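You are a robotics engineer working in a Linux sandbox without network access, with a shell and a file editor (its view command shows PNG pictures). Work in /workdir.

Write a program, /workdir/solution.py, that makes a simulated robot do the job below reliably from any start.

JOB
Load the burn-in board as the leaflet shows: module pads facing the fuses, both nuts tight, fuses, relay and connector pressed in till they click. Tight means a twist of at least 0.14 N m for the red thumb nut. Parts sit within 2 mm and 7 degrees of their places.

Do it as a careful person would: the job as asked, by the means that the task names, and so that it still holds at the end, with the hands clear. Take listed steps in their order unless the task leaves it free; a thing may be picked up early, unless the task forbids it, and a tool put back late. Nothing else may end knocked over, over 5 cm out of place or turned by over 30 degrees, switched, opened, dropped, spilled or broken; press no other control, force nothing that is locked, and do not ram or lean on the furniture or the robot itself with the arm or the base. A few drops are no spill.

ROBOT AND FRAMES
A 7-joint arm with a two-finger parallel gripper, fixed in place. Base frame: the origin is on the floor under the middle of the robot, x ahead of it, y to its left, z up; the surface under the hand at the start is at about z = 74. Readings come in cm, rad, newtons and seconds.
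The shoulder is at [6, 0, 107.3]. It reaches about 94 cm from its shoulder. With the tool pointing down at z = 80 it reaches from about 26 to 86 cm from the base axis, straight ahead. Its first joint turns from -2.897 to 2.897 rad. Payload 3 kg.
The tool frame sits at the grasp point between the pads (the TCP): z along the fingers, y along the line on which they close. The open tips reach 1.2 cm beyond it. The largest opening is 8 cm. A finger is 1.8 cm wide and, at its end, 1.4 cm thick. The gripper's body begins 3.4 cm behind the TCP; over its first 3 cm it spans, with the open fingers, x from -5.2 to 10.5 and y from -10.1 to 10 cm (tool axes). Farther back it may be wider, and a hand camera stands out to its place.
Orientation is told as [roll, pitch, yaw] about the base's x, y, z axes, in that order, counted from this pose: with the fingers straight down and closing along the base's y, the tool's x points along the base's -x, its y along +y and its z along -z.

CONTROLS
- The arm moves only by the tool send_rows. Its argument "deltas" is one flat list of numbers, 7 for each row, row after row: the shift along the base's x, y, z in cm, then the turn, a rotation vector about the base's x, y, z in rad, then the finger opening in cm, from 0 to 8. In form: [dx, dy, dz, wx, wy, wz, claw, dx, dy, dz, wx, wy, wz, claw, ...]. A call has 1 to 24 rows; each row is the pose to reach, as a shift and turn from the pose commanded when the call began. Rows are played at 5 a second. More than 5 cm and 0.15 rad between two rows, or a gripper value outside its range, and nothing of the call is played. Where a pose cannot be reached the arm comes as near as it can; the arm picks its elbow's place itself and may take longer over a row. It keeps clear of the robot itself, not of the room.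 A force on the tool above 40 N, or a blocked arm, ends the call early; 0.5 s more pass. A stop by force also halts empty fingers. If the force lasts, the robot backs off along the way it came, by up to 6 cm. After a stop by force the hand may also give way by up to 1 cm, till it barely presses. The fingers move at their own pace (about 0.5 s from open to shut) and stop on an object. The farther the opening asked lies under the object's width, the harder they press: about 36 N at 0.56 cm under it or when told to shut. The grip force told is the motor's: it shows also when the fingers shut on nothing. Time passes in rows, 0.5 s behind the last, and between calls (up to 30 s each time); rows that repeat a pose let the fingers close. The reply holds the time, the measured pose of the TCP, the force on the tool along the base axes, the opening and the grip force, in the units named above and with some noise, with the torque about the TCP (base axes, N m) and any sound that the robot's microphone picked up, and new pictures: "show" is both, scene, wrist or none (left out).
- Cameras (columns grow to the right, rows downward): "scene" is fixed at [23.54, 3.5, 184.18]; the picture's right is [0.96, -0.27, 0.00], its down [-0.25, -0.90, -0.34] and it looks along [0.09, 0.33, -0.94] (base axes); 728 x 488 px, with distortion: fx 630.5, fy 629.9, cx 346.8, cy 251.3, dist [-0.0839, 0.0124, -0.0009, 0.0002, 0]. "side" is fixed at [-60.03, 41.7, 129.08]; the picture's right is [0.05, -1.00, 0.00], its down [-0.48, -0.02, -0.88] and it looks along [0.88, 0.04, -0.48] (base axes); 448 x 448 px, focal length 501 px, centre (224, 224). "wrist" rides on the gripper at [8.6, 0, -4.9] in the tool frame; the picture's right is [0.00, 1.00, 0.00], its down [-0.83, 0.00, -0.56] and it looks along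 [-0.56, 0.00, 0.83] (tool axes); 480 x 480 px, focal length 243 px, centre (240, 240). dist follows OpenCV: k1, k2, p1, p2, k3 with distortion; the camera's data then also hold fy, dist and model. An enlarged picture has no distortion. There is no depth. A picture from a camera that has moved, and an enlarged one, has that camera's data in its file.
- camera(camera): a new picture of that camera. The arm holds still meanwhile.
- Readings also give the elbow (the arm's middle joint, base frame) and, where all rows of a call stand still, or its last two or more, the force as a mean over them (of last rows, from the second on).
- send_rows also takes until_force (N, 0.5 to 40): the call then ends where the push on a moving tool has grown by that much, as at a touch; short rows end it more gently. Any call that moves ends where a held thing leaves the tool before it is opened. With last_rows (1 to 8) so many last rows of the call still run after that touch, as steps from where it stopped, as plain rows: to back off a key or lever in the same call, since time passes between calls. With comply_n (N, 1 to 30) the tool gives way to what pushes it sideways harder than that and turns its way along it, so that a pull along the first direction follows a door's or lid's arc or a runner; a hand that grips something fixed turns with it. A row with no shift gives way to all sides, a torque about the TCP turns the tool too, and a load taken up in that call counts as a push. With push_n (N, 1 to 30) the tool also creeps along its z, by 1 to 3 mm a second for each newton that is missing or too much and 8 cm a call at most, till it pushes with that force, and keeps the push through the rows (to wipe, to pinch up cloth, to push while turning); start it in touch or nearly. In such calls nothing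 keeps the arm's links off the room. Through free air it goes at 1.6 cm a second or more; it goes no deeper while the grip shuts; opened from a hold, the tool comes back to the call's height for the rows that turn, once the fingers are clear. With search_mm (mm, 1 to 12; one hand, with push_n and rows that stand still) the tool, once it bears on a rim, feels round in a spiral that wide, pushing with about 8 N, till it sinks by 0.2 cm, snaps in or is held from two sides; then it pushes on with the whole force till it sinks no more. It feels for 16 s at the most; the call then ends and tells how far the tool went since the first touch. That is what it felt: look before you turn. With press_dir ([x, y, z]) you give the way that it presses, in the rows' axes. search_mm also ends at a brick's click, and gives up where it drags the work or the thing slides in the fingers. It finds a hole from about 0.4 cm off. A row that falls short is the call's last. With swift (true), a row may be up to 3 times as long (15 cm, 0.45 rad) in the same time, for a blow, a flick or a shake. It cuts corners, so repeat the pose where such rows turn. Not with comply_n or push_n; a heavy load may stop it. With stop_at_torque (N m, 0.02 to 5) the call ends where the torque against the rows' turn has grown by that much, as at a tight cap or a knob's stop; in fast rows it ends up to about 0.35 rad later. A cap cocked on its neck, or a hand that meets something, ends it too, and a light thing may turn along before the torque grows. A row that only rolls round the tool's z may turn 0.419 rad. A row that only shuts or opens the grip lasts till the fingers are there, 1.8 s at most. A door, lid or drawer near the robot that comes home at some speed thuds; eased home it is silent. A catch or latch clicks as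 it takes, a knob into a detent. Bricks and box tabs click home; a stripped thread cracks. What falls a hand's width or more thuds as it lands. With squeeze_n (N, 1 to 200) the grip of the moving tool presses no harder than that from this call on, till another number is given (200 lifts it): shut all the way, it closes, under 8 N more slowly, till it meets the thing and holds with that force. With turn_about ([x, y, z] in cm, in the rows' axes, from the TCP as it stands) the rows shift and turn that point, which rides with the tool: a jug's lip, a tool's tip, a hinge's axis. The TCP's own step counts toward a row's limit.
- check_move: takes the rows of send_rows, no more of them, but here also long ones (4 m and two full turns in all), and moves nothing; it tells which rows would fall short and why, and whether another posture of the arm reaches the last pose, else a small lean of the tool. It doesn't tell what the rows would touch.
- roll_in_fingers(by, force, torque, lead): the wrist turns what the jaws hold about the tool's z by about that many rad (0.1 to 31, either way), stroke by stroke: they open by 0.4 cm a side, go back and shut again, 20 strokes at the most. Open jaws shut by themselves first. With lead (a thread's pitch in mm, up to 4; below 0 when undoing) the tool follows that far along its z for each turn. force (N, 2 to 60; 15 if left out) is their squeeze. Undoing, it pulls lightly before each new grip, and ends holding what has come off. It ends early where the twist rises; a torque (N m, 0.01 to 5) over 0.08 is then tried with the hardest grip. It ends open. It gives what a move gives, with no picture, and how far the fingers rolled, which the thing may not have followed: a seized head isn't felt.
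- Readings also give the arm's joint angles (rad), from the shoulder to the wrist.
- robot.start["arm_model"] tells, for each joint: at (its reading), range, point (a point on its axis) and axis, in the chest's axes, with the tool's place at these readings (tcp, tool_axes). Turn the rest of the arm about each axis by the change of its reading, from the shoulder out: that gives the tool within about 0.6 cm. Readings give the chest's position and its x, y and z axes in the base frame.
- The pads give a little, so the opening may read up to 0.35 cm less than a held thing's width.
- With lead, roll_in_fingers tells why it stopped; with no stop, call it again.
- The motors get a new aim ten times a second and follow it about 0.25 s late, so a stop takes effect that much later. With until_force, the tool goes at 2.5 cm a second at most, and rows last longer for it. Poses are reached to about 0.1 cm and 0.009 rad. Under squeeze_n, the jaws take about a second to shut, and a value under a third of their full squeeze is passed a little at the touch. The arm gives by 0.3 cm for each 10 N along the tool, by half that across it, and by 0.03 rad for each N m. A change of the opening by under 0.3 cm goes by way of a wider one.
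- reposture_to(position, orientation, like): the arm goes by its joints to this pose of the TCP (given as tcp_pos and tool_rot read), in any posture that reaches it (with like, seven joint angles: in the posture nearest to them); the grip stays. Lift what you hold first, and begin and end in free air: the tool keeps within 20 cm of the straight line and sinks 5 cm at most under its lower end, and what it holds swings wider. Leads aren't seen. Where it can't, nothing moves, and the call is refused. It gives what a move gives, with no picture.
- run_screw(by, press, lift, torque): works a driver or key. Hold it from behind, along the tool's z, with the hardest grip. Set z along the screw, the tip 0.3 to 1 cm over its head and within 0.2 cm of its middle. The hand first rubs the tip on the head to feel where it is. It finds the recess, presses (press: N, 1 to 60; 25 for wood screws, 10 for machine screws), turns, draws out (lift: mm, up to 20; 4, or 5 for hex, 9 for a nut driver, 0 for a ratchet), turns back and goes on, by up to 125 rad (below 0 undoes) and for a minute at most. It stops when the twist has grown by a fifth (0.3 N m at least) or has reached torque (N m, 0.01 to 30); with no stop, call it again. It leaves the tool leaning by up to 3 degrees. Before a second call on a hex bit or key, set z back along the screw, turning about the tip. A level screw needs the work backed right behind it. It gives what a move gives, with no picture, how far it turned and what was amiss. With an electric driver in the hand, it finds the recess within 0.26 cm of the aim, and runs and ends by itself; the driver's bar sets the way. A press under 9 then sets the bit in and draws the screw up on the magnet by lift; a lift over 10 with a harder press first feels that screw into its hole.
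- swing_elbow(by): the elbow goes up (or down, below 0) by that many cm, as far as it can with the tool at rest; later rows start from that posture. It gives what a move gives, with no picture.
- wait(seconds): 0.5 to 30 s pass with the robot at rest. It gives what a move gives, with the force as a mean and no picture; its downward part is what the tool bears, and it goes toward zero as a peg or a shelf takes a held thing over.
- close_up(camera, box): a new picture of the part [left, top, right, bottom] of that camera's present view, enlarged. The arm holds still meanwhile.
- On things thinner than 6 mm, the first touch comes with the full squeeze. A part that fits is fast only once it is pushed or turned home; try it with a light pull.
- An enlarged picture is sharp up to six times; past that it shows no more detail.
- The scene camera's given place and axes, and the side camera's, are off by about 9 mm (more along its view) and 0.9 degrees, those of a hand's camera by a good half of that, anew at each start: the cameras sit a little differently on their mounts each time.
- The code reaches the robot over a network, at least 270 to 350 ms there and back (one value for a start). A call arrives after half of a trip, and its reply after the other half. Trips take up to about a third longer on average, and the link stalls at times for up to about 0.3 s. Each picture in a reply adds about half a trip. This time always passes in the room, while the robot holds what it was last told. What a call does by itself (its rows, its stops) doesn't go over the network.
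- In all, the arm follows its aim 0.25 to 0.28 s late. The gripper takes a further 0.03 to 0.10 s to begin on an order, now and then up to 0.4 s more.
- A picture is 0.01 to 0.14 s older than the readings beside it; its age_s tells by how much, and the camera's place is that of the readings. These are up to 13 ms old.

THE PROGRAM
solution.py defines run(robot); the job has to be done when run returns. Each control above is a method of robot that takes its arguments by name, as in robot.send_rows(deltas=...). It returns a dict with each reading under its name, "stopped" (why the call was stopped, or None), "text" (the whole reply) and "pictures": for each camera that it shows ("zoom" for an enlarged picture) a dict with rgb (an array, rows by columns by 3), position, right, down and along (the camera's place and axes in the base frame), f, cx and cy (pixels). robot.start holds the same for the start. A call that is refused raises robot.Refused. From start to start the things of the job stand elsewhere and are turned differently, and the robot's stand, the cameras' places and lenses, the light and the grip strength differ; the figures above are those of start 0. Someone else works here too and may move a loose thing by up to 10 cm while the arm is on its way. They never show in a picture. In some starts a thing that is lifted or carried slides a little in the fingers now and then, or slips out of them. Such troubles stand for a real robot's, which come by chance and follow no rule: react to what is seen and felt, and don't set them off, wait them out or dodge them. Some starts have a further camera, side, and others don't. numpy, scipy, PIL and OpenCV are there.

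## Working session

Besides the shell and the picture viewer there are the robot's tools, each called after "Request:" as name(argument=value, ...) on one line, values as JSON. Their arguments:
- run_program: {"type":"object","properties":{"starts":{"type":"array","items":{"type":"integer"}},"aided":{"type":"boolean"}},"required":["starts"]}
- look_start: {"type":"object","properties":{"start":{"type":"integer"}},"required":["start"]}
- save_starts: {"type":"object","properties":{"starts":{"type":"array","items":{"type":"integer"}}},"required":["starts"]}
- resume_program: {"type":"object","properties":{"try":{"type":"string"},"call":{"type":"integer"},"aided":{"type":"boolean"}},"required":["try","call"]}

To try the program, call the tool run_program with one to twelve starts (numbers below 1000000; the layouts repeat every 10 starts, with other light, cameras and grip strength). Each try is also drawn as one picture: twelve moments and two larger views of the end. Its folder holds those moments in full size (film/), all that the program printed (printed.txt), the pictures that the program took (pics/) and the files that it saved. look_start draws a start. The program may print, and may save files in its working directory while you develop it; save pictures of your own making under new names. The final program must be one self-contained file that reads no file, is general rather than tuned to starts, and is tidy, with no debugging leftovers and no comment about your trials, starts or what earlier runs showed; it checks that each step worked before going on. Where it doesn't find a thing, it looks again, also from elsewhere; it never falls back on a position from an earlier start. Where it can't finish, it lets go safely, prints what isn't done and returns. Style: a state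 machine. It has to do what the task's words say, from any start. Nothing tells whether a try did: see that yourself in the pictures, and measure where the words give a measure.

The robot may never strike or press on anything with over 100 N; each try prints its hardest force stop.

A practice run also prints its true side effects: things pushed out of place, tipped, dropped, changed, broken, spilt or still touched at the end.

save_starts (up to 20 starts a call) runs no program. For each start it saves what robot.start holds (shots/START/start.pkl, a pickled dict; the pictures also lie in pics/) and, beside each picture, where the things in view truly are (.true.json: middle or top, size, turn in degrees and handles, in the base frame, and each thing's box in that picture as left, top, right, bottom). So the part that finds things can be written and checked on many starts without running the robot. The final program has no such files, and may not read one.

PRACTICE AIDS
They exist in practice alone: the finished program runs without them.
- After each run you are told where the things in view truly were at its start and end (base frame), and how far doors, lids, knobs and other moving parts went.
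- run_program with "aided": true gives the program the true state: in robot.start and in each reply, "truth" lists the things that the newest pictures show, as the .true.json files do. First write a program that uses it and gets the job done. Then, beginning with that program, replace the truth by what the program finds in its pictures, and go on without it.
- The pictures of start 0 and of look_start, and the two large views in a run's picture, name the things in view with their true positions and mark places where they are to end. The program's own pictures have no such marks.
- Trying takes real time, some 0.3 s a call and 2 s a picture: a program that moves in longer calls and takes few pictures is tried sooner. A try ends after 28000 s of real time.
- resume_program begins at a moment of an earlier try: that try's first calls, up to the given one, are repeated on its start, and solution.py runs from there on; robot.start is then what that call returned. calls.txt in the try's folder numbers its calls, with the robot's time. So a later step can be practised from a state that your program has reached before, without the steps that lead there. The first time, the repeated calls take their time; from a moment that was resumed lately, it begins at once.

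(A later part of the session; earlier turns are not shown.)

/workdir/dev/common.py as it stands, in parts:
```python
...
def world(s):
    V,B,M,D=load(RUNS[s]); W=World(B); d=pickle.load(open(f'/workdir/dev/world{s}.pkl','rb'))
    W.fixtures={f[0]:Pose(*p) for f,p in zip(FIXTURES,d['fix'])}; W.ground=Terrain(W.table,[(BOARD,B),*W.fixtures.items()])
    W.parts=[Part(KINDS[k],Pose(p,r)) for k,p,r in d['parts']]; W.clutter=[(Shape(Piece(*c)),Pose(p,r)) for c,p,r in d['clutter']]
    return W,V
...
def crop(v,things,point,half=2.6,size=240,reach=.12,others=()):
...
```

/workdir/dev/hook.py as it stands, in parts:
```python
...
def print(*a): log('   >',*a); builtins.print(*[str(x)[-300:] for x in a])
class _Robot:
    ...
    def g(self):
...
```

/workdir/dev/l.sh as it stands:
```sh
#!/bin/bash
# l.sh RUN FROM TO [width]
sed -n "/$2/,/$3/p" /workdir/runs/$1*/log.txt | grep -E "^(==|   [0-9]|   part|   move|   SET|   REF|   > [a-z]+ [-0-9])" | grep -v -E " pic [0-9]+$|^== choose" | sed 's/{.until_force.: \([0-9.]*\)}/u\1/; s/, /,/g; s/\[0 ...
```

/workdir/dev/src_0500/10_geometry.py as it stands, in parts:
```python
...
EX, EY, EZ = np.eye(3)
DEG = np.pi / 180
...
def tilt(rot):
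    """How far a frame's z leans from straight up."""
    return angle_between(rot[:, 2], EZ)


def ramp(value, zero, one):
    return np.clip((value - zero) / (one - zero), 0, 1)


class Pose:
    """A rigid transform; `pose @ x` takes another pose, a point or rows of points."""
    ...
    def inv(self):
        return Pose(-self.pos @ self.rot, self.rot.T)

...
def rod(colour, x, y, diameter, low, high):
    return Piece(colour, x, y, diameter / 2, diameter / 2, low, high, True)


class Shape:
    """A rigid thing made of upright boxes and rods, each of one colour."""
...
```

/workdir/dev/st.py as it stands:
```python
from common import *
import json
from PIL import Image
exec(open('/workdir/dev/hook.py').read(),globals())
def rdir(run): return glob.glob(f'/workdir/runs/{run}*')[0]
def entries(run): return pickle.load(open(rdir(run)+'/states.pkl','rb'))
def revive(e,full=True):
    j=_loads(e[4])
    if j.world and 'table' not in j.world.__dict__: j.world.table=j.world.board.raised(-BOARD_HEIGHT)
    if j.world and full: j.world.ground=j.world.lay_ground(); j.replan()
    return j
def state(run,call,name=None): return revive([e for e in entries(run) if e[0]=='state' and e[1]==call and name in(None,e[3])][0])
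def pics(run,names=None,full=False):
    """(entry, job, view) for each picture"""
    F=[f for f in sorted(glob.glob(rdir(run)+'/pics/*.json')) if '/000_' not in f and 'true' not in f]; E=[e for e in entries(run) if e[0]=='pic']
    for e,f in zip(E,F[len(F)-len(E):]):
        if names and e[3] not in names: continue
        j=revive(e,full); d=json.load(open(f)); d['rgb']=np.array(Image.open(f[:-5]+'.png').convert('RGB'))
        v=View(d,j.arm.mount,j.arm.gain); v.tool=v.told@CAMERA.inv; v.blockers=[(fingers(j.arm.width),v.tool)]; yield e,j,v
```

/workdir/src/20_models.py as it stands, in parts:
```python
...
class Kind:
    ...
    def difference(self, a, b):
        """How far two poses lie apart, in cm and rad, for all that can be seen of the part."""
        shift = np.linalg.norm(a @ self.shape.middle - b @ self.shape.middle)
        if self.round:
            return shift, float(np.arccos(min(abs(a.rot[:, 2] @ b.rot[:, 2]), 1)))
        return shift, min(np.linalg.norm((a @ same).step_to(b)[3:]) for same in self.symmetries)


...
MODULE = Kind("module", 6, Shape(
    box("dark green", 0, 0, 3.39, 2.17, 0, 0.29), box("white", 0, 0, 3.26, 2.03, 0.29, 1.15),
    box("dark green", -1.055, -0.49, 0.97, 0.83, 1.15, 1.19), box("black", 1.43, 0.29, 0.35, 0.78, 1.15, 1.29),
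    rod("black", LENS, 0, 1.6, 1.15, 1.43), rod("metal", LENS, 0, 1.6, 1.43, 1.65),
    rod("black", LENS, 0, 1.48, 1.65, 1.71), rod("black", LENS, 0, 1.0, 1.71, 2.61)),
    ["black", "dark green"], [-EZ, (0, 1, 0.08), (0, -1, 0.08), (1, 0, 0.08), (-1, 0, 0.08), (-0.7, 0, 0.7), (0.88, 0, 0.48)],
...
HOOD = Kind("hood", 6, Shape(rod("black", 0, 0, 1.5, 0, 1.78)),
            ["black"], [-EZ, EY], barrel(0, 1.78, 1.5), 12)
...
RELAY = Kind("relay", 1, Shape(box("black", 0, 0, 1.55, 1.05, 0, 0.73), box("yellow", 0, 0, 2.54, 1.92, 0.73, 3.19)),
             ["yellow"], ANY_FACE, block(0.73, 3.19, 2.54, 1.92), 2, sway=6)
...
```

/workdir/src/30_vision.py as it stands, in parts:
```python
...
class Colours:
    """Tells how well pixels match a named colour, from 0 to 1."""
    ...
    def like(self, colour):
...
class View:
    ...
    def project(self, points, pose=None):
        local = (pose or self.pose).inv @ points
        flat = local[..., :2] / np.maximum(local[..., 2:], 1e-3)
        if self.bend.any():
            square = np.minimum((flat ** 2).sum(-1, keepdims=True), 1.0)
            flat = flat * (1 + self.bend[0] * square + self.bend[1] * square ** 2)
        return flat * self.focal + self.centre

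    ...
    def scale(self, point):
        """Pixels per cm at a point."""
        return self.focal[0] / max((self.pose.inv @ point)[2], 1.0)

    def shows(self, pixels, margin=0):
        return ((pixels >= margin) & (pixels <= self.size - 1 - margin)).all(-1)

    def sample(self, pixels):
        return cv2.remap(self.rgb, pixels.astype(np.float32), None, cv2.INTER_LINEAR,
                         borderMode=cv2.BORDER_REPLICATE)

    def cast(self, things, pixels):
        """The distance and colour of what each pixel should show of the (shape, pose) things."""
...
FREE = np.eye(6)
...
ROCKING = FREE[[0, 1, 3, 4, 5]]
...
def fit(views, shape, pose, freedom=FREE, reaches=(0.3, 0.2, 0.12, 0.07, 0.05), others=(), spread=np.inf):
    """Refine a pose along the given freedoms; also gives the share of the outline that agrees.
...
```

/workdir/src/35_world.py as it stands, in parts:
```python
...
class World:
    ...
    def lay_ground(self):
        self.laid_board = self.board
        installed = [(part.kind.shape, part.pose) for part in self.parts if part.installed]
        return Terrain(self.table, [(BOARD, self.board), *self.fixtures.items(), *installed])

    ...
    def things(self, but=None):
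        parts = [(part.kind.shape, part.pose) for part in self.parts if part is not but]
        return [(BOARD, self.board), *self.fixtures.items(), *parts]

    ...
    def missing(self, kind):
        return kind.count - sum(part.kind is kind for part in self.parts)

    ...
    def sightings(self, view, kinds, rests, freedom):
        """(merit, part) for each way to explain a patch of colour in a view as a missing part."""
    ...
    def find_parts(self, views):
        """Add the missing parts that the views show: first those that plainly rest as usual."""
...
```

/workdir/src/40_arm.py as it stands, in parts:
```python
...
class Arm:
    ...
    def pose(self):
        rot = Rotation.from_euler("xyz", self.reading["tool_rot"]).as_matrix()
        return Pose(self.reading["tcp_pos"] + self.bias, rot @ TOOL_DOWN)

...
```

```bash
cd /workdir; grep -E "^== (drop|verify|inspect|recover|work|lay)|TRUTH|LOST|SETBACK|^   part|^   move|cpu|above 40|Error" runs/023*/log.txt | cut -c1-170 | grep -v "^== drop" | awk '/^== inspect/{printf "\n%s %s %s %s: ",$3,$4,$5,$6; next} /^== /{printf " <%s> ",$2; next} {gsub(/, /,","); gsub(/  +/," "); printf "%s |",$0}' | cut -c1-420
```

```text
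 cpu 22.1 |
@33 module 1 w78:  part [-10.17,-13.82,-0.11] tilt 0.0 share 0.8 0.01 0.025 | move carry cost 0.06 lean [0,0] area 0.93 tool [-10.17,-13.82,0.34] [-6.6,5.4,2.04] | part [-6.34,5.27,3.25] tilt 0.1 share 0.65 1 0.64 [-0.04 0.01 -0.03] [ 0. -0. -0.] board 0.9 [ 0.03 -0.03] | <verify>  part [-6.64,5.38,1.59] tilt 0.0 share 0.69 [-0.04 -0.02 0. ] board 0.92 [ 0.13 -0.19] |
@56 module 2 w157:  part [-40.36,-0.29,-0.24] tilt 0.7 share 0.47 0.13 0.012 | move carry cost 0.14 lean [1,0] area 0.93 tool [-40.36,-0.29,0.21] [-0.41,5.4,2.04] | cpu 8.5 | SETBACK the fingers closed to 0.00 cm,not on the part | <recover> 
@71 module 2 w201:  part [-29.55,-1.62,0.39] tilt 0.0 share 0.82 0.04 0.012 | move carry cost 0.07 lean [0,0] area 0.93 tool [-29.55,-1.62,0.84] [-0.4,5.4,2.04] | part [-29.55,-1.62,0.39] tilt 0.0 share 0.82 0.04 0.012 board 0.92 [ 0.13 -0.19] | TRUTH module from [ 8.1 -3.8 8. ] to [16.2 -6.2 -0.1] 0 -123.0 |
@92 module 2 w245:  part [16.14,-6.27,-0.11] tilt 0.0 share 0.72 0.01 0.007 | move carry cost 0.13 lean [0,0] area 0.93 tool [16.14,-6.27,0.34] [-0.4,5.4,2.04] | part [-0.39,5.19,3.4] tilt 0.4 share 0.7 1 0.70 [-0.03 0.01 -0.02] [0. 0.003 0. ] board 0.88 [ 0.14 -0.18] | <verify>  part [-0.34,5.39,1.59] tilt 0.0 share 0.7 [ 0.06 -0.01 0. ] board 0.95 [ 0.11 -0.19] |
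@113 module 3 w289:  part [-31.35,7.99,0.39] tilt 0.0 share 0.74 0.00 0.019 | move carry cost 0.08 lean [0,0] area 0.93 tool [-31.35,7.99,0.84] [5.8,5.4,2.04] | part [-31.35,7.99,0.39] tilt 0.0 share 0.74 0.00 0.019 board 0.95 [ 0.11 -0.19] | TRUTH module from [5.7 5.4 5.3] to [5.8 5.5 1.6] 0 -91.0 |
@134 module 3 w331:  part [5.75,5.4,1.6] tilt 0.9 share 0.69 0.39 0.015 | move carry cost 0.21 lean [1,0] area 0.93 tool [5.75,5.41,2.06] [5.81,5.4,2.05] | part [5.78,5.52,3.34] tilt 0.2 share 0.64 1 0.64 [-0. 0.01 0. ] [ 0. -0.002 -0.001] board 0.77 [ 0.13 -0.17] | <verify>  part [5.83,5.38,1.59] tilt 0.0 share 0.65 [ 0.03 -0.02 0. ] board 0.91 [ 0.13 -0.17] |
@155 module 4 w374:  part [-48.08,-1.59,-0.11] tilt 0.0 share 0.82 0.01 0.010 | move carry cost 0.15 lean [0,0] area 0.93 tool [-48.08,-1.59,0.34] [-6.6,0.2,2.04] | part [-48.08,-1.59,-0.11] tilt 0.0 share 0.82 0.01 0.010 board 0.91 [ 0.13 -0.17] | TRUTH module from [-6.4 0.4 5.4] to [-6.3 0.5 2. ] 0 -90.0 |
@180 module 4 w431:  part [-6.35,0.43,1.99] tilt 0.0 share 0.72 0.01 0.002 | move carry cost 0.14 lean [0,0] area 0.93 tool [-6.35,0.43,2.45] [-6.6,0.2,2.04] | part [-6.35,0.43,1.99] tilt 0.0 share 0.72 0.01 0.002 board 0.91 [ 0.13 -0.17] | TRUTH module from [-4.3 -3. 8.1] to [-5.3 3. 1.6] 20 -92.0 |
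@204 module 4 w470:  part [-5.31,3.01,1.56] tilt 19.8 share 0.73 0.25 0.345 | move carry cost 1.18 lean [17,3] area 0.51 tool [-5.31,2.9,2.35] [-6.6,-0.17,2.29] | part [-6.6,0.25,3.5] tilt 0.3 share 0.72 1 0.71 [-0.02 0.02 -0.03] [ 0. 0.006 -0. ] board 0.95 [ 0.06 -0.14] | <verify>  part [-6.63,0.22,1.59] tilt 0.0 share 0.79 [-0.03 0.02 0. ] board 0.92 [ 0.09 -0.13] |
@223 module 5 w506:  part [1.79,12.08,-0.11] tilt 0.0 share 0.85 0.01 0.005 | move carry cost 1.1 lean [6,6] area 0.62 tool [1.79,12.11,0.59] [-0.4,0.17,2.29] | part [1.79,12.08,-0.11] tilt 0.0 share 0.85 0.01 0.005 board 0.92 [ 0.09 -0.13] | TRUTH module from [-0.5 0.2 4.3] to [-0.4 0.2 1.6] 0 -90.0 |
@246 module 5 w546:  part [-0.44,0.19,1.56] tilt 0.5 share 0.7 0.43 0.010 | move carry cost 0.17 lean [1,0] area 0.93 tool [-0.44,0.19,2.05] [-0.39,0.2,2.08] | part [-0.44,0.17,3.45] tilt 0.4 share 0.69 1 0.69 [-0. 0.01 0. ] [ 0.001 -0.001 -0. ] board 0.87 [ 0.11 -0.14] | <verify>  part [-0.35,0.25,1.59] tilt 0.0 share 0.54 [0.05 0.05 0. ] board 0.94 [ 0.12 -0.14] |
@266 module 6 w587:  part [-29.55,16.03,-0.12] tilt 0.0 share 0.81 0.05 0.018 | move carry cost 1.18 lean [3,3] area 0.46 tool [-29.55,16.04,0.68] [5.8,0.18,2.38] | part [-29.55,16.03,-0.12] tilt 0.0 share 0.81 0.05 0.018 board 0.94 [ 0.12 -0.14] | TRUTH module from [ 6. -0.2 5.9] to [ 5.3 -0.1 2. ] 10 -71.0 |
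@289 module 6 w643:  part [5.29,-0.06,1.93] tilt 10.3 share 0.75 0.07 0.180 | move carry cost 0.42 lean [10,0] area 1.09 tool [5.24,-0.03,2.39] [5.69,0.2,2.04] | part [5.29,-0.06,1.93] tilt 10.3 share 0.75 0.07 0.180 board 0.94 [ 0.12 -0.14] | TRUTH module from [-4.6 -2.8 8.1] to [-5. -7.5 1.3] 0 -90.0 |
@312 module 6 w688:  part [-5.01,-7.57,1.3] tilt 0.0 share 0.77 0.04 0.002 | move carry cost 0.93 lean [6,6] area 0.62 tool [-5.01,-7.6,2.01] [5.8,0.17,2.29] | part [5.71,0.11,3.44] tilt 0.2 share 0.73 1 0.73 [-0. 0.02 -0. ] [ 0. 0.001 -0. ] board 0.89 [ 0.09 -0.13] | <verify>  part [5.81,0.14,1.59] tilt 0.0 share 0.79 [ 0.01 -0.06 0. ] board 0.91 [ 0.06 -0.13] |
@335 hood 1 w738:  part [-2.38,-16.66,-0.53] tilt 0.0 share 0.83 0.00 0.004 | move carry cost 0.0 lean [0,0] area 0.82 tool [-2.38,-16.66,-0.02] [-6.29,5.38,3.39] | part [-2.38,-16.66,-0.53] tilt 0.0 share 0.83 0.00 0.004 board 0.91 [ 0.06 -0.13] | TRUTH hood from [7.5 2.3 7.6] to [ 0.5 -4.6 0.9] 0 -16.0 |
@357 hood 1 w779:  part [0.48,-4.71,0.89] tilt 0.0 share 0.99 0.04 0.006 | move carry cost 0.09 lean [0,0] area 0.82 tool [0.48,-4.71,1.4] [-6.29,5.38,3.39] | part [0.48,-4.71,0.89] tilt 0.0 share 0.99 0.04 0.006 board 0.91 [ 0.06 -0.13] | TRUTH hood from [-0.6 -8.2 7.3] to [-1. -3.8 0.9] 0 -77.0 |
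@379 hood 1 w823:  part [-1.02,-3.88,0.89] tilt 0.0 share 0.99 0.05 0.009 | move carry cost 0.01 lean [0,0] area 0.82 tool [-1.02,-3.88,1.4] [-6.29,5.38,3.39] | part [-6.37,5.3,5.38] tilt 0.2 share 0.97 1 0.97 [-0.01 0.02 0. ] [0. 0.001 0. ] board 0.95 [ 0.09 -0.13] | <verify>  part [-6.37,5.51,2.88] tilt 0.0 share 0.96 [-0.08 0.13 0. ] board 0.88 [ 0.1 -0.17] |
@400 hood 2 w876:  part [-29.47,-10.81,-0.03] tilt 0.0 share 0.87 0.03 0.005 | move carry cost 0.0 lean [0,0] area 0.82 tool [-29.47,-10.81,0.48] [0.01,5.39,3.39] | part [-29.47,-10.81,-0.03] tilt 0.0 share 0.87 0.03 0.005 board 0.88 [ 0.1 -0.17] | TRUTH hood from [-6.8 5.5 7.5] to [-3.5 2.3 0.9] 0 -91.0 |
@421 hood 2 w916:  part [-3.47,2.29,0.89] tilt 0.0 share 0.99 0.01 0.004 | move carry cost 0.57 lean [9,9] area 0.52 tool [-3.52,2.29,1.98] [0.03,5.35,3.97] | part [-0.18,5.51,5.29] tilt 0.1 share 0.98 1 0.97 [-0.03 0.02 0.01] [-0. 0.006 0. ] board 0.99 [ 0.07 -0.13] | <verify>  part [-0.05,5.47,2.88] tilt 0.0 share 0.97 [-0.06 0.08 0. ] board 0.98 [ 0.07 -0.13] | cpu 5.1 |
@443 hood 3 w975:  part [-25.25,7.52,-0.03] tilt 0.0 share 0.78 0.00 0.006 | move carry cost 0.01 lean [0,0] area 0.67 tool [-25.25,7.52,0.76] [6.18,5.39,3.67] | part [-25.25,7.52,-0.03] tilt 0.0 share 0.78 0.00 0.006 board 0.98 [ 0.07 -0.13] | TRUTH hood from [-5.7 4.6 7.6] to [-7.3 3.1 0.9] 180 41.0 |
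@466 hood 3 w1016:  LOST no room to take the part | part [-7.4,3.01,0.89] tilt 0.0 share 0.91 0.02 0.004 | cpu 35.7 | cpu 4.4 |
@470 hood 3 w1062:  part [-6.08,-13.5,-0.53] tilt 0.0 share 0.93 0.00 0.003 | move carry cost 0.0 lean [0,0] area 0.82 tool [-6.08,-13.5,-0.02] [6.18,5.39,3.39] | part [5.92,5.62,5.44] tilt 0.3 share 0.88 1 0.88 [-0.01 0.02 -0.03] [-0. -0.001 -0. ] board 0.96 [ 0.1 -0.14] | <verify>  part [6.25,5.47,2.88] tilt 0.0 share 1.0 [0.06 0.08 0. ] board 0.88 [ 0.09 -0.14] | cpu 5.2 |
@489 hood 4 w1122:  part [-36.83,10.29,-0.53] tilt 0.0 share 0.71 0.01 0.003 | move carry cost 0.01 lean [0,0] area 0.82 tool [-36.83,10.29,-0.02] [-6.28,0.22,3.39] | part [-36.83,10.29,-0.53] tilt 0.0 share 0.71 0.01 0.003 board 0.88 [ 0.09 -0.14] | TRUTH hood from [-6.5 0.2 7.3] to [-14.3 2.7 -0.5] 0 1.0 |
@513 hood 4 w1168:  LOST the part is not where it was seen | part [-14.26,2.73,-0.53] tilt 0.0 share 0.32 0.01 0.003 | cpu 6.6 | cpu 4.7 |
@517 hood 4 w1185:  part [-36.76,16.68,-0.53] tilt 0.0 share 0.82 0.03 0.006 | move carry cost 0.61 lean [15,15] area 0.7 tool [-36.72,16.61,0.17] [-6.24,0.15,3.58] | cpu 5.7 | part [-36.76,16.68,-0.53] tilt 0.0 share 0.82 0.03 0.006 board 0.88 [ 0.09 -0.14] | TRUTH hood from [6. 3.9 7.6] to [10.6 5.2 0.9] 0 61.0 |
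@540 hood 4 w1235:  part [10.52,5.1,0.89] tilt 0.0 share 1.0 0.00 0.004 | move carry cost 0.82 lean [15,15] area 0.52 tool [10.7,5.42,1.89] [-6.46,0.54,3.88] | part [-6.26,0.25,5.32] tilt 0.3 share 0.96 1 0.96 [-0.01 0.02 -0.01] [ 0. -0.001 0. ] board 0.95 [ 0.08 -0.15] | <verify>  part [-6.14,0.16,2.88] tilt 0.0 share 0.92 [ 0.14 -0.06 0. ] board 0.88 [ 0.09 -0.13] |
@560 plate w1277 :  part [49.51,-2.32,0.79] tilt 1.2 share 0.98 1.13 0.021 | move carry cost 0.09 lean [1,0] area 0.96 tool [49.51,-2.34,1.84] [0.0,2.8,5.89] | part [49.51,-2.32,0.79] tilt 1.2 share 0.98 1.13 0.021 board 0.88 [ 0.09 -0.13] | TRUTH plate from [-0. 2.8 9.7] to [0. 2.8 4.9] 0 90.0 |
@581 plate w1318 :  LOST the part is not where it was seen | part [0.04,2.85,1.11] tilt 0.2 share 0.94 1.13 0.021 | cpu 4.7 |
@585 nut 1 w1329:  part [35.07,-11.55,-0.21] tilt 0.0 share 0.9 0.05 0.005 | move carry cost 0.36 lean [9,9] area 0.39 tool [35.05,-11.51,0.92] [-10.82,2.84,6.11] | part [35.07,-11.55,-0.21] tilt 0.0 share 0.9 0.05 0.005 board 0.88 [ 0.09 -0.13] | TRUTH nut from [-11. 2.8 8.5] to [-19. 2.7 0.2] 90 -164.0 |
@607 nut 1 w1374:  part [-18.97,2.55,0.19] tilt 90.0 share 0.68 0.01 0.052 | move lay_down cost 5.07 lean [45,30] area 0.44 tool [-19.5,2.4,1.14] [-10.95,-14.31,0.31] | <lay_down>  part [-10.32,-14.29,-0.47] tilt 15.0 share 0.68 0.01 0.052 board 0.88 [ 0.09 -0.13] |
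@625 nut 1 w1419:  part [12.06,-12.47,-0.71] tilt 0.0 share 0.96 0.01 0.015 | move carry cost 0.0 lean [0,0] area 0.58 tool [12.06,-12.47,-0.02] [-10.8,2.8,5.67] | part [12.06,-12.47,-0.71] tilt 0.0 share 0.96 0.01 0.015 board 0.88 [ 0.09 -0.13] | TRUTH nut from [-8.2 -2.8 8.5] to [-6.6 1.9 5. ] 0 -170.0 |
@649 nut 1 w1466:  part [-6.57,1.83,5.01] tilt 1.1 share 0.96 3.78 0.019 | move carry cost 0.02 lean [1,0] area 0.7 tool [-6.57,1.83,5.3] [-10.8,2.8,5.27] | SETBACK the fingers came down on something | <recover> 
@666 nut 1 w1530:  part [-6.65,1.8,5.02] tilt 1.6 share 0.9 3.78 0.029 | move carry cost 0.03 lean [2,0] area 0.7 tool [-6.65,1.8,5.3] [-10.8,2.8,5.27] | cpu 5.9 | SETBACK the fingers came down on something | <recover> 
@682 nut 1 w1575:  part [-6.71,1.87,4.92] tilt 8.5 share 0.8 3.69 0.149 | move carry cost 0.15 lean [9,0] area 0.7 tool [-6.69,1.84,5.21] [-10.8,2.8,5.27] | cpu 6.8 | SETBACK the fingers came down on something | <recover>  cpu 15.8 |
@712 nut 1 w1674:  part [-6.7,1.77,5.01] tilt 1.3 share 0.93 3.78 0.022 | move carry cost 0.02 lean [1,0] area 0.7 tool [-6.69,1.77,5.3] [-10.8,2.8,5.27] | cpu 5.4 | SETBACK the fingers came down on something | <recover> 
```

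View /workdir/runs/023_start36/film.png

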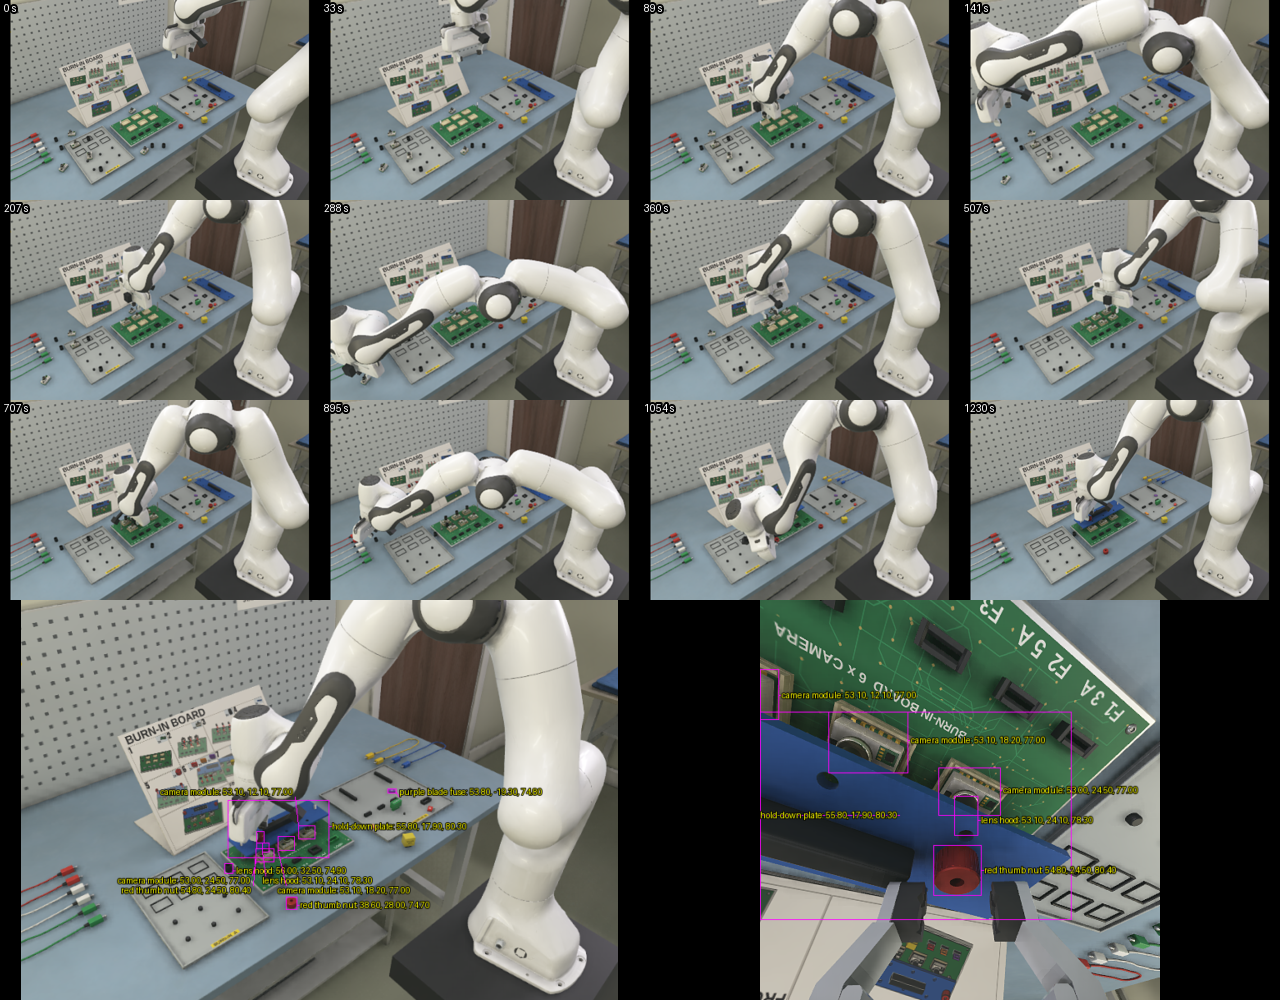

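```bash
cd /workdir; grep -n -m1 -B14 "stops so far\|40 N" runs/023*/log.txt | cut -c1-220; echo; dev/l.sh 023 "== insert @4[0-9] " "== inspect @56" 200
cd dev; cat > t36.py <<'E'
from st import *
ims=[]
for e,j,v in pics('023',['inspect'],True):
    if 466<=e[1]<=470 or 513<=e[1]<=517:
        W=j.world; ims.append(crop(v,[(HOOD.shape,j.part.pose)],j.part.middle,3.5,300,others=W.things(but=j.part)))
cv2.imwrite('/workdir/pics/a.png',np.hstack(ims)[...,::-1])
E
python3 t36.py
```

```text
352-   252 t431 r2 [-0.01, -0.03, -1.51]  -> [-0.47, 0.18, 4.9] F [0.0, 0.4, 0.0] w 2.69  
353-   253 t433 r6 [0.0, 0.0, -2.54] {'until_force': 4} -> [-0.42, 0.22, 2.55] F [0.2, -0.0, 0.1] w 2.69  
354-   254 t434 r3 [0.0, 0.0, -0.54] {'until_force': 3} -> [-0.4, 0.26, 1.89] F [-0.4, -0.1, 1.7] w 2.69 stopped in row 3: TOUCH 
355-   255 t436 r1 [0.0, 0.0, 0.0]  -> [-0.39, 0.25, 1.89] F [0.3, -0.7, 2.4] w 2.13  
356-   256 t437 r3 [0.0, 0.0, 2.0]  -> [-0.39, 0.21, 3.9] F [0.7, 0.1, 0.2] w 2.13  
357-== carry @256 module 5 w566
358-   257 t438 r2 [0.05, -0.06, 1.43]  -> [-0.39, 0.19, 5.3] F [-0.1, -0.2, -1.3] w 2.13  
359-   258 t440 r4 [0.0, 0.0, -1.5] {'until_force': 5} -> [-0.37, 0.16, 3.79] F [0.4, 0.2, 0.6] w 2.13  
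360-   259 pic 79
361-   part [-0.44, 0.17, 3.45] tilt 0.4 share 0.69 1 0.69 [-0.    0.01  0.  ] [ 0.001 -0.001 -0.   ] board 0.87 [ 0.11 -0.14]
362-== insert @259 module 5 w572
363-   260 t442 r3 [0.04, 0.04, -1.17] {'until_force': 5} -> err [-0.04, -0.15, 0.71] F [-0.6, -0.1, -1.1] w 2.13  
364-   261 t444 r1 [0.03, 0.1, 0.0]  -> err [0.03, 0.03, 0.69] F [-0.1, -0.3, 0.5] w 2.13  
365-   262 t445 r5 [0.0, 0.0, -0.89] {'until_force': 5} -> err [0.1, 0.15, 0.34] F [-0.1, -0.3, 0.1] w 2.13 stopped in row 4: TOUCH 
366:   263 t447 r5 [0.0, 0.0, 0.0] {'push_n': 8, 'press_dir': [0, 0, -1], 'search_mm': 4} -> err [0.01, 0.02, 0.03] F [0.7, -2.6, 6.2] w 2.13 stopped in row 5: the force on the tool passed its limit at 40 N (the readings

== insert @48 module 1 w124
 t92 r3 [-0.25,0.15,-0.96] u5 err [-0.12,0.06,0.88] F [0.1,0.4,0.3] w 2.08 
 t94 r1 [0.08,-0.04,-0.12] err [-0.06,0.05,0.81] F [-0.1,0.3,0.1] w 2.08 
 t94 r1 [0.04,-0.03,-0.07] err [0.01,0.01,0.8] F [0.5,-0.3,-0.3] w 2.08 
 t96 r5 [z-1.0] u5 err [0.01,0.02,0.25] F [0.1,-1.0,0.2] w 2.08 TOUCH 
 t105 r5 {'push_n': 8,'press_dir': [0,0,-1],'search_mm': 4} err [0.0,-0.23,0.03] F [-0.7,-0.4,7.2] w 2.08 it sank and bears again,or is held from two sides {'the tool went since the first touch': [-0.
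 t107 r1 [-6.5,5.18,2.07] F [-0.1,0.3,0.0] w 2.69 
 t108 r5 [z5.5] [-6.5,5.17,7.57] F [-0.4,0.2,-0.5] w 2.69 
== verify @55 module 1 w154
 part [-6.64,5.38,1.59] tilt 0.0 share 0.69 [-0.04 -0.02 0. ] board 0.92 [ 0.13 -0.19]
== inspect @56 module 2 w157
```

View /workdir/pics/a.png

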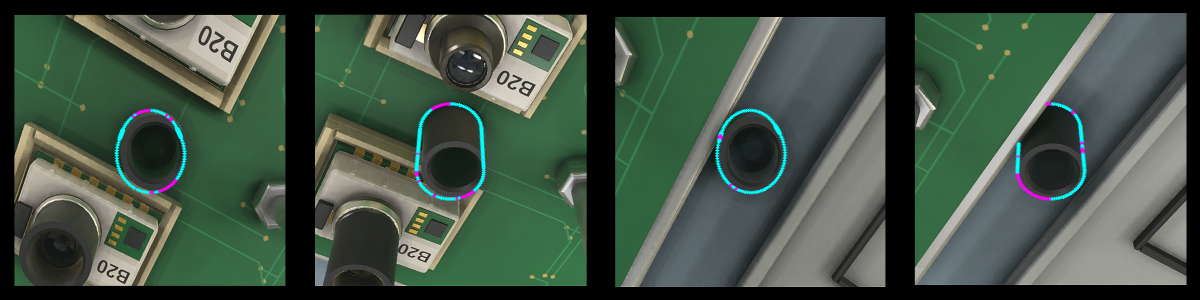

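```bash
cd /workdir/dev; cat > dropdata.py <<'E'
from st import *
def drops(run):
    P=list(pics(run,['drop'],False)); E=entries(run); i=0; out=[]
    G={}
    starts=[e[1] for e in E if e[0]=='state' and e[3]=='drop']
    for e,j,v in P: G.setdefault(max(s for s in starts if s<=e[1]),[]).append((e,j,v))
    for s,L in G.items():
        if len(L)<4: continue
        nxt=[e for e in E if e[0]=='state' and e[1]>=L[-1][0][1]][0]; t=revive(nxt,False).truth
        j=L[0][1]; j.world.ground=j.world.lay_ground()
        if t: yield s,j,[v for _,_,v in L[:4]],t
E
cat > t37.py <<'E'
from dropdata import *
import time
ims=[]
for s,j,V,t in drops('023'):
    W=j.world; B=W.board; k=j.part.kind; c=np.array(t['centre']); old=list(W.parts); T=time.time()
    W.find_parts(V[:2]); new=[p for p in W.parts if p not in old]
    print(s,k.name,(B.inv@c).round(1),t['tilt'],'missing',W.missing(k),[(p.kind.name,round(np.linalg.norm(p.middle-c),2),round(tilt(p.pose.rot)/DEG)) for p in new],round(time.time()-T,1))
    ims.append(crop(V[1],[],c,4,200))
ims+=[ims[0]*0]*(-len(ims)%6)
cv2.imwrite('/workdir/pics/a.png',np.vstack([np.hstack(ims[i:i+6]) for i in range(0,len(ims),6)])[...,::-1])
E
python3 t37.py
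```

```text
81 module [16.2 -6.2 -0.1] 0 missing 0 [('module', np.float64(0.02), 0)] 0.5
123 module [5.8 5.5 1.6] 0 missing 0 [('module', np.float64(0.45), 7)] 2.0
168 module [-6.3  0.5  2. ] 0 missing 0 [('module', np.float64(0.1), 0)] 0.2
193 module [-5.3  3.   1.6] 20 missing 0 [('module', np.float64(0.41), 22)] 2.0
233 module [-0.4  0.2  1.6] 0 missing 0 [('module', np.float64(0.45), 0)] 1.1
276 module [ 5.3 -0.1  2. ] 10 missing 0 [('module', np.float64(0.03), 9)] 1.8
301 module [-5.  -7.5  1.3] 0 missing 0 [('module', np.float64(0.04), 0)] 1.3
346 hood [ 0.5 -4.6  0.9] 0 missing 0 [('hood', np.float64(0.06), 0)] 0.1
368 hood [-1.  -3.8  0.9] 0 missing 0 [('hood', np.float64(0.07), 0)] 0.1
410 hood [-3.5  2.3  0.9] 0 missing 0 [('hood', np.float64(0.06), 0)] 0.1
455 hood [-7.3  3.1  0.9] 180 missing 0 [('hood', np.float64(0.09), 0)] 0.4
502 hood [-14.3   2.7  -0.5] 0 missing 1 [] 0.2
529 hood [10.6  5.2  0.9] 0 missing 0 [('hood', np.float64(0.12), 0)] 0.1
570 plate [0.  2.8 4.9] 0 missing 1 [] 1.8
596 nut [-19.    2.7   0.2] 90 missing 0 [('nut', np.float64(0.32), 69)] 0.6
638 nut [-6.6  1.9  5. ] 0 missing 1 [] 0.8
```

View /workdir/pics/a.png

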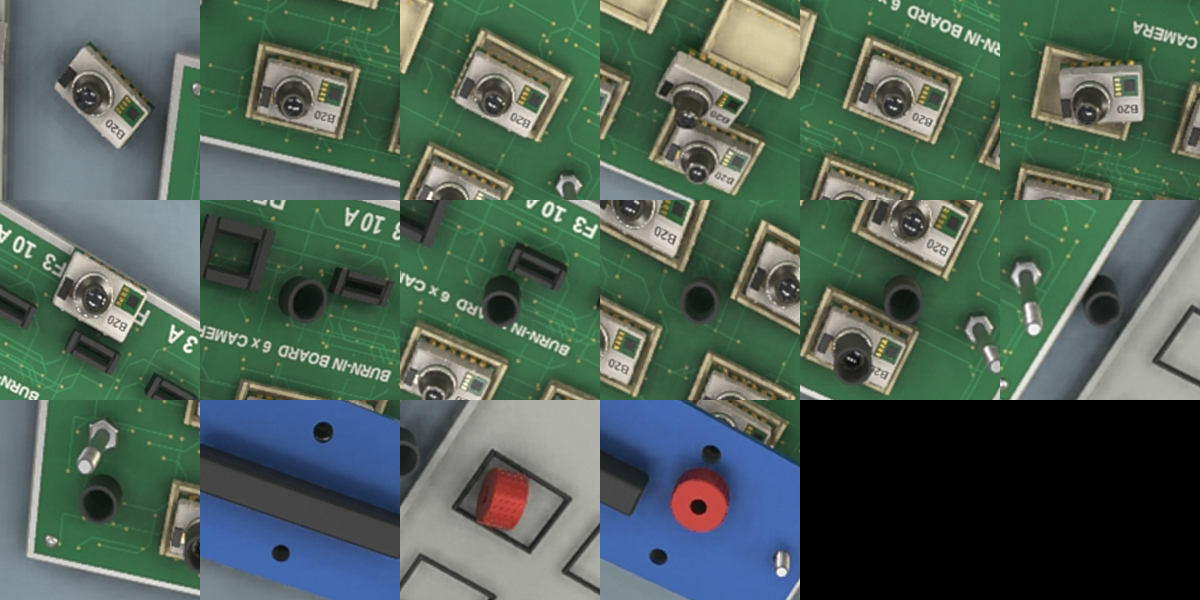

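```bash
cd /workdir/dev; cat > t38.py <<'E'
from dropdata import *
def st(px):
    C=Colours(cv2.blur(px[None].astype('f4'),(1,1))[0]); q=lambda a:np.percentile(a,[10,50,90])
    return f"v{q(C.value).round()} c{q(C.chroma).round()} s{q(C.saturation).round(2)} like {C.like('black').mean():.2f}"
def around(v,j,pose,tag):
    u=v.project(pose@HOOD.shape.middle); r=int(1.5*v.scale(pose.pos)); g=np.stack(np.meshgrid(np.arange(-r,r+1,2),np.arange(-r,r+1,2)),-1).reshape(-1,2)+u; g=g[v.shows(g)]
    small=Shape(rod('black',0,0,1.3,.1,1.68)); big=Shape(rod('black',0,0,1.75,-.1,1.9))
    a=v.cast([(small,pose)],g)[1]=='black'; b=v.cast([(big,pose),*j.world.things(but=j.part),*v.blockers],g)[1]!='black'
    print(tag,'in',st(v.sample(g[a][None])[0]),'| out',st(v.sample(g[b][None])[0]))
for s,j,V,t in drops('023'):
    if j.part.kind is HOOD: around(V[1],j,Pose(np.array(t['centre'])-EZ*.89),s)
for run in ('016','018','019','020','023'):
    E=entries(run); n=0
    for e,j,v in pics(run,['inspect']):
        if j.part.kind is HOOD:
            nx=[x for x in E if x[0]=='state' and x[1]>=e[1]][0]
            if nx[3]=='pick' and nx[1]==e[1] and n<3: n+=1; around(v,j,revive(nx,False).part.pose,run)
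E
python3 t38.py
```

```text
346 in v[21. 32. 61.] c[2. 7. 9.] s[0.05 0.14 0.25] like 1.00 | out v[ 67.  84. 102.] c[24. 32. 41.] s[0.24 0.34 0.48] like 0.11
368 in v[25. 36. 67.] c[2. 6. 8.] s[0.05 0.13 0.22] like 0.99 | out v[ 85. 103. 149.] c[21. 37. 43.] s[0.17 0.32 0.42] like 0.06
410 in v[26. 39. 67.] c[ 3.  7. 10.] s[0.05 0.13 0.23] like 1.00 | out v[ 63.  87. 102.] c[20. 31. 38.] s[0.2  0.32 0.45] like 0.16
455 in v[23. 36. 68.] c[2. 6. 9.] s[0.05 0.12 0.22] like 1.00 | out v[ 62.  88. 127.] c[18. 27. 36.] s[0.16 0.28 0.42] like 0.23
502 in v[30. 37. 73.] c[2. 4. 7.] s[0.03 0.08 0.14] like 0.95 | out v[ 73. 115. 178.] c[ 5. 13. 50.] s[0.04 0.1  0.4 ] like 0.25
529 in v[23. 39. 65.] c[2. 6. 9.] s[0.05 0.12 0.23] like 1.00 | out v[ 81.  94. 108.] c[28. 37. 44.] s[0.22 0.35 0.44] like 0.04
016 in v[29. 42. 50.] c[2. 4. 4.] s[0.04 0.07 0.1 ] like 1.00 | out v[102. 119. 130.] c[12. 15. 16.] s[0.09 0.12 0.14] like 0.17
016 in v[21. 35. 47.] c[3. 4. 4.] s[0.05 0.08 0.12] like 1.00 | out v[ 89. 118. 139.] c[10. 14. 17.] s[0.08 0.11 0.15] like 0.24
016 in v[21. 34. 47.] c[2. 3. 4.] s[0.04 0.08 0.12] like 1.00 | out v[ 95. 115. 129.] c[11. 14. 16.] s[0.09 0.11 0.14] like 0.23
018 in v[26. 42. 63.] c[1. 4. 5.] s[0.03 0.08 0.13] like 1.00 | out v[113. 131. 147.] c[14. 17. 20.] s[0.1  0.12 0.15] like 0.06
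018 in v[27. 39. 57.] c[1. 4. 5.] s[0.03 0.08 0.12] like 1.00 | out v[ 68. 124. 137.] c[ 9. 15. 17.] s[0.07 0.12 0.19] like 0.24
018 in v[30. 40. 61.] c[1. 4. 5.] s[0.03 0.08 0.11] like 0.99 | out v[117. 138. 146.] c[15. 17. 19.] s[0.1  0.12 0.14] like 0.03
019 in v[21. 36. 53.] c[1. 4. 5.] s[0.03 0.08 0.12] like 1.00 | out v[ 62. 113. 124.] c[ 6. 14. 16.] s[0.05 0.12 0.19] like 0.36
019 in v[24. 40. 58.] c[1. 3. 4.] s[0.03 0.07 0.11] like 1.00 | out v[119. 131. 139.] c[15. 17. 18.] s[0.11 0.12 0.13] like 0.03
019 in v[25. 43. 50.] c[1. 2. 4.] s[0.03 0.05 0.08] like 1.00 | out v[ 83. 119. 137.] c[3. 5. 7.] s[0.02 0.04 0.07] like 0.24
020 in v[30. 41. 48.] c[2. 2. 3.] s[0.03 0.04 0.06] like 1.00 | out v[114. 133. 152.] c[ 6.  8. 10.] s[0.04 0.05 0.08] like 0.05
020 in v[28. 39. 66.] c[1. 4. 5.] s[0.03 0.07 0.11] like 0.99 | out v[119. 143. 155.] c[14. 17. 19.] s[0.09 0.11 0.14] like 0.03
020 in v[27. 36. 50.] c[1. 2. 3.] s[0.03 0.05 0.07] like 1.00 | out v[ 81. 112. 151.] c[3. 5. 7.] s[0.02 0.04 0.07] like 0.33
023 in v[28. 40. 56.] c[2. 4. 5.] s[0.04 0.08 0.11] like 1.00 | out v[118. 133. 141.] c[15. 17. 19.] s[0.11 0.12 0.14] like 0.03
023 in v[29. 39. 61.] c[3. 7. 9.] s[0.05 0.14 0.19] like 1.00 | out v[ 73.  97. 117.] c[24. 37. 46.] s[0.21 0.34 0.49] like 0.06
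023 in v[24. 30. 51.] c[2. 5. 8.] s[0.05 0.13 0.21] like 1.00 | out v[ 73.  87. 106.] c[21. 34. 41.] s[0.2  0.34 0.45] like 0.10
```

```bash
cd /workdir/dev; cat > t39.py <<'E'
from dropdata import *
import time
old=Colours.like
def mk(a,b):
    def like(self,c):
        if c=='black': return ramp(self.value,a,b)*ramp(self.chroma,30,18)
        return old(self,c)
    return like
D=[]
for run in ('016','018','019','020','023'):
    E=entries(run); P=list(pics(run,['inspect']))
    for (e1,j1,v1),(e2,j,v2) in zip(P,P[1:]):
        if e2[1]-e1[1]<=3 and j.part.kind in(HOOD,RELAY) :
            nx=[x for x in E if x[0]=='state' and x[1]>=e2[1]][0]
            if nx[1]==e2[1]: D.append((run,e2[1],j,[v1,v2],revive(nx,False).part))
DD=list(drops('023'))
for a,b in eval(sys.argv[1]):
    Colours.like=mk(a,b); out=[]
    for run,n,j,V,p in D:
        if p is None: p=j.part
        q,s=fit(V,p.kind.shape,p.pose,FREE,(.25,.15,.1),j.world.things(but=j.part)); out.append(f"{s:.2f}"[1:]+(f"({p.kind.difference(p.pose,q)[0]:.2f})" if p.kind.difference(p.pose,q)[0]>.04 else ''))
    print(a,b,' '.join(out))
    out=[]
    for s,j,V,t in DD:
        W=j.world; k=j.part.kind; c=np.array(t['centre'])
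        if k in(HOOD,MODULE):
            S=sorted(((round(m,2),round(float(np.linalg.norm(p.middle-c)),1)) for m,p in W.sightings(V[1],[k],None,ROCKING)),reverse=True)
            out.append(f"{max([m for m,d in S if d<1],default=0):.2f}/{max([m for m,d in S if d>2],default=0):.2f}")
    print('   ',' '.join(out))
E
(python3 t39.py "[(125,70),(100,45)]" > /tmp/a.txt &) ; python3 t39.py "[(115,50),(110,35)]"; sleep 5; cat /tmp/a.txt
```

```text
115 50 .98(0.06) .90 .85 .91 .88 .81(0.06) .95(0.06) .91 .98 .85(0.11) .80(0.06) .81(0.04) .09(0.75) .13(1.32) .86(0.07) .97(0.04) .77 .93(0.06) .85(0.10) .53 .56 .86 .00(0.06) .99(0.07) .91 .00(0.06) .00 .89 .79(0.04) .00 .99 .99(0.06) .99(0.08) .98 .93 .90 .97 .84 .34(0.05) .95 .00
    0.82/0.00 0.44/0.00 0.66/0.00 0.52/0.00 0.47/0.00 0.60/0.00 0.55/0.00 0.77/0.15 0.90/0.00 0.66/0.00 0.48/0.00 0.38/0.00 0.75/0.00
110 35 .97(0.06) .88 .84 .89 .89 .81(0.05) .94(0.04) .87 .93 .81(0.11) .78(0.06) .84(0.05) .08(0.45) .25(0.38) .87(0.08) .97(0.04) .77 .92(0.06) .82(0.10) .53 .66(0.09) .88 .00(0.06) .92(0.12) .88 .00(0.06) .00 .90 .79(0.04) .99 .98(0.04) .98(0.06) .99(0.06) .99 .86 .90 .96 .90 .42(0.07) .94 .99
    0.73/0.00 0.38/0.00 0.59/0.00 0.46/0.00 0.41/0.00 0.54/0.00 0.50/0.00 0.73/0.00 0.79/0.00 0.56/0.00 0.35/0.00 0.46/0.00 0.68/0.00
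125 70 .95(0.07) .72 .69 .74 .70 .70 .87 .76 .93 .67(0.05) .67 .49(0.06) .00 .00 .88 .98 .69(0.05) .91 .58(0.09) .51 .69(0.11) .81 .96 .79(0.05) .78 .76 .90 .83 .79(0.04) .84 .99 .99(0.06) .89 .98 .80 .91 .91 .70 .14(0.12) .82(0.04) .99
    0.88/0.14 0.47/0.00 0.72/0.00 0.52/0.00 0.56/0.00 0.64/0.00 0.54/0.00 0.87/0.27 0.82/0.00 0.74/0.00 0.65/0.00 0.00/0.00 0.80/0.22
100 45 .98(0.06) .92 .86 .93 .90 .88(0.08) .94(0.07) .90 .95 .85(0.11) .80(0.27) .84(0.05) .10(0.58) .12(0.58) .88(0.08) .97(0.04) .76 .94(0.06) .85(0.10) .53 .69(0.05) .91 .00(0.06) .91(0.19) .93 .96(0.08) .00 .94 .79(0.04) .00 .99 .98(0.05) .94 .98 .92 .88 .95 .91 .37(0.06) .96 .00
    0.77/0.00 0.39/0.00 0.59/0.00 0.48/0.00 0.41/0.00 0.56/0.00 0.51/0.00 0.79/0.00 0.74/0.00 0.59/0.00 0.47/0.00 0.56/0.00 0.72/0.00
```

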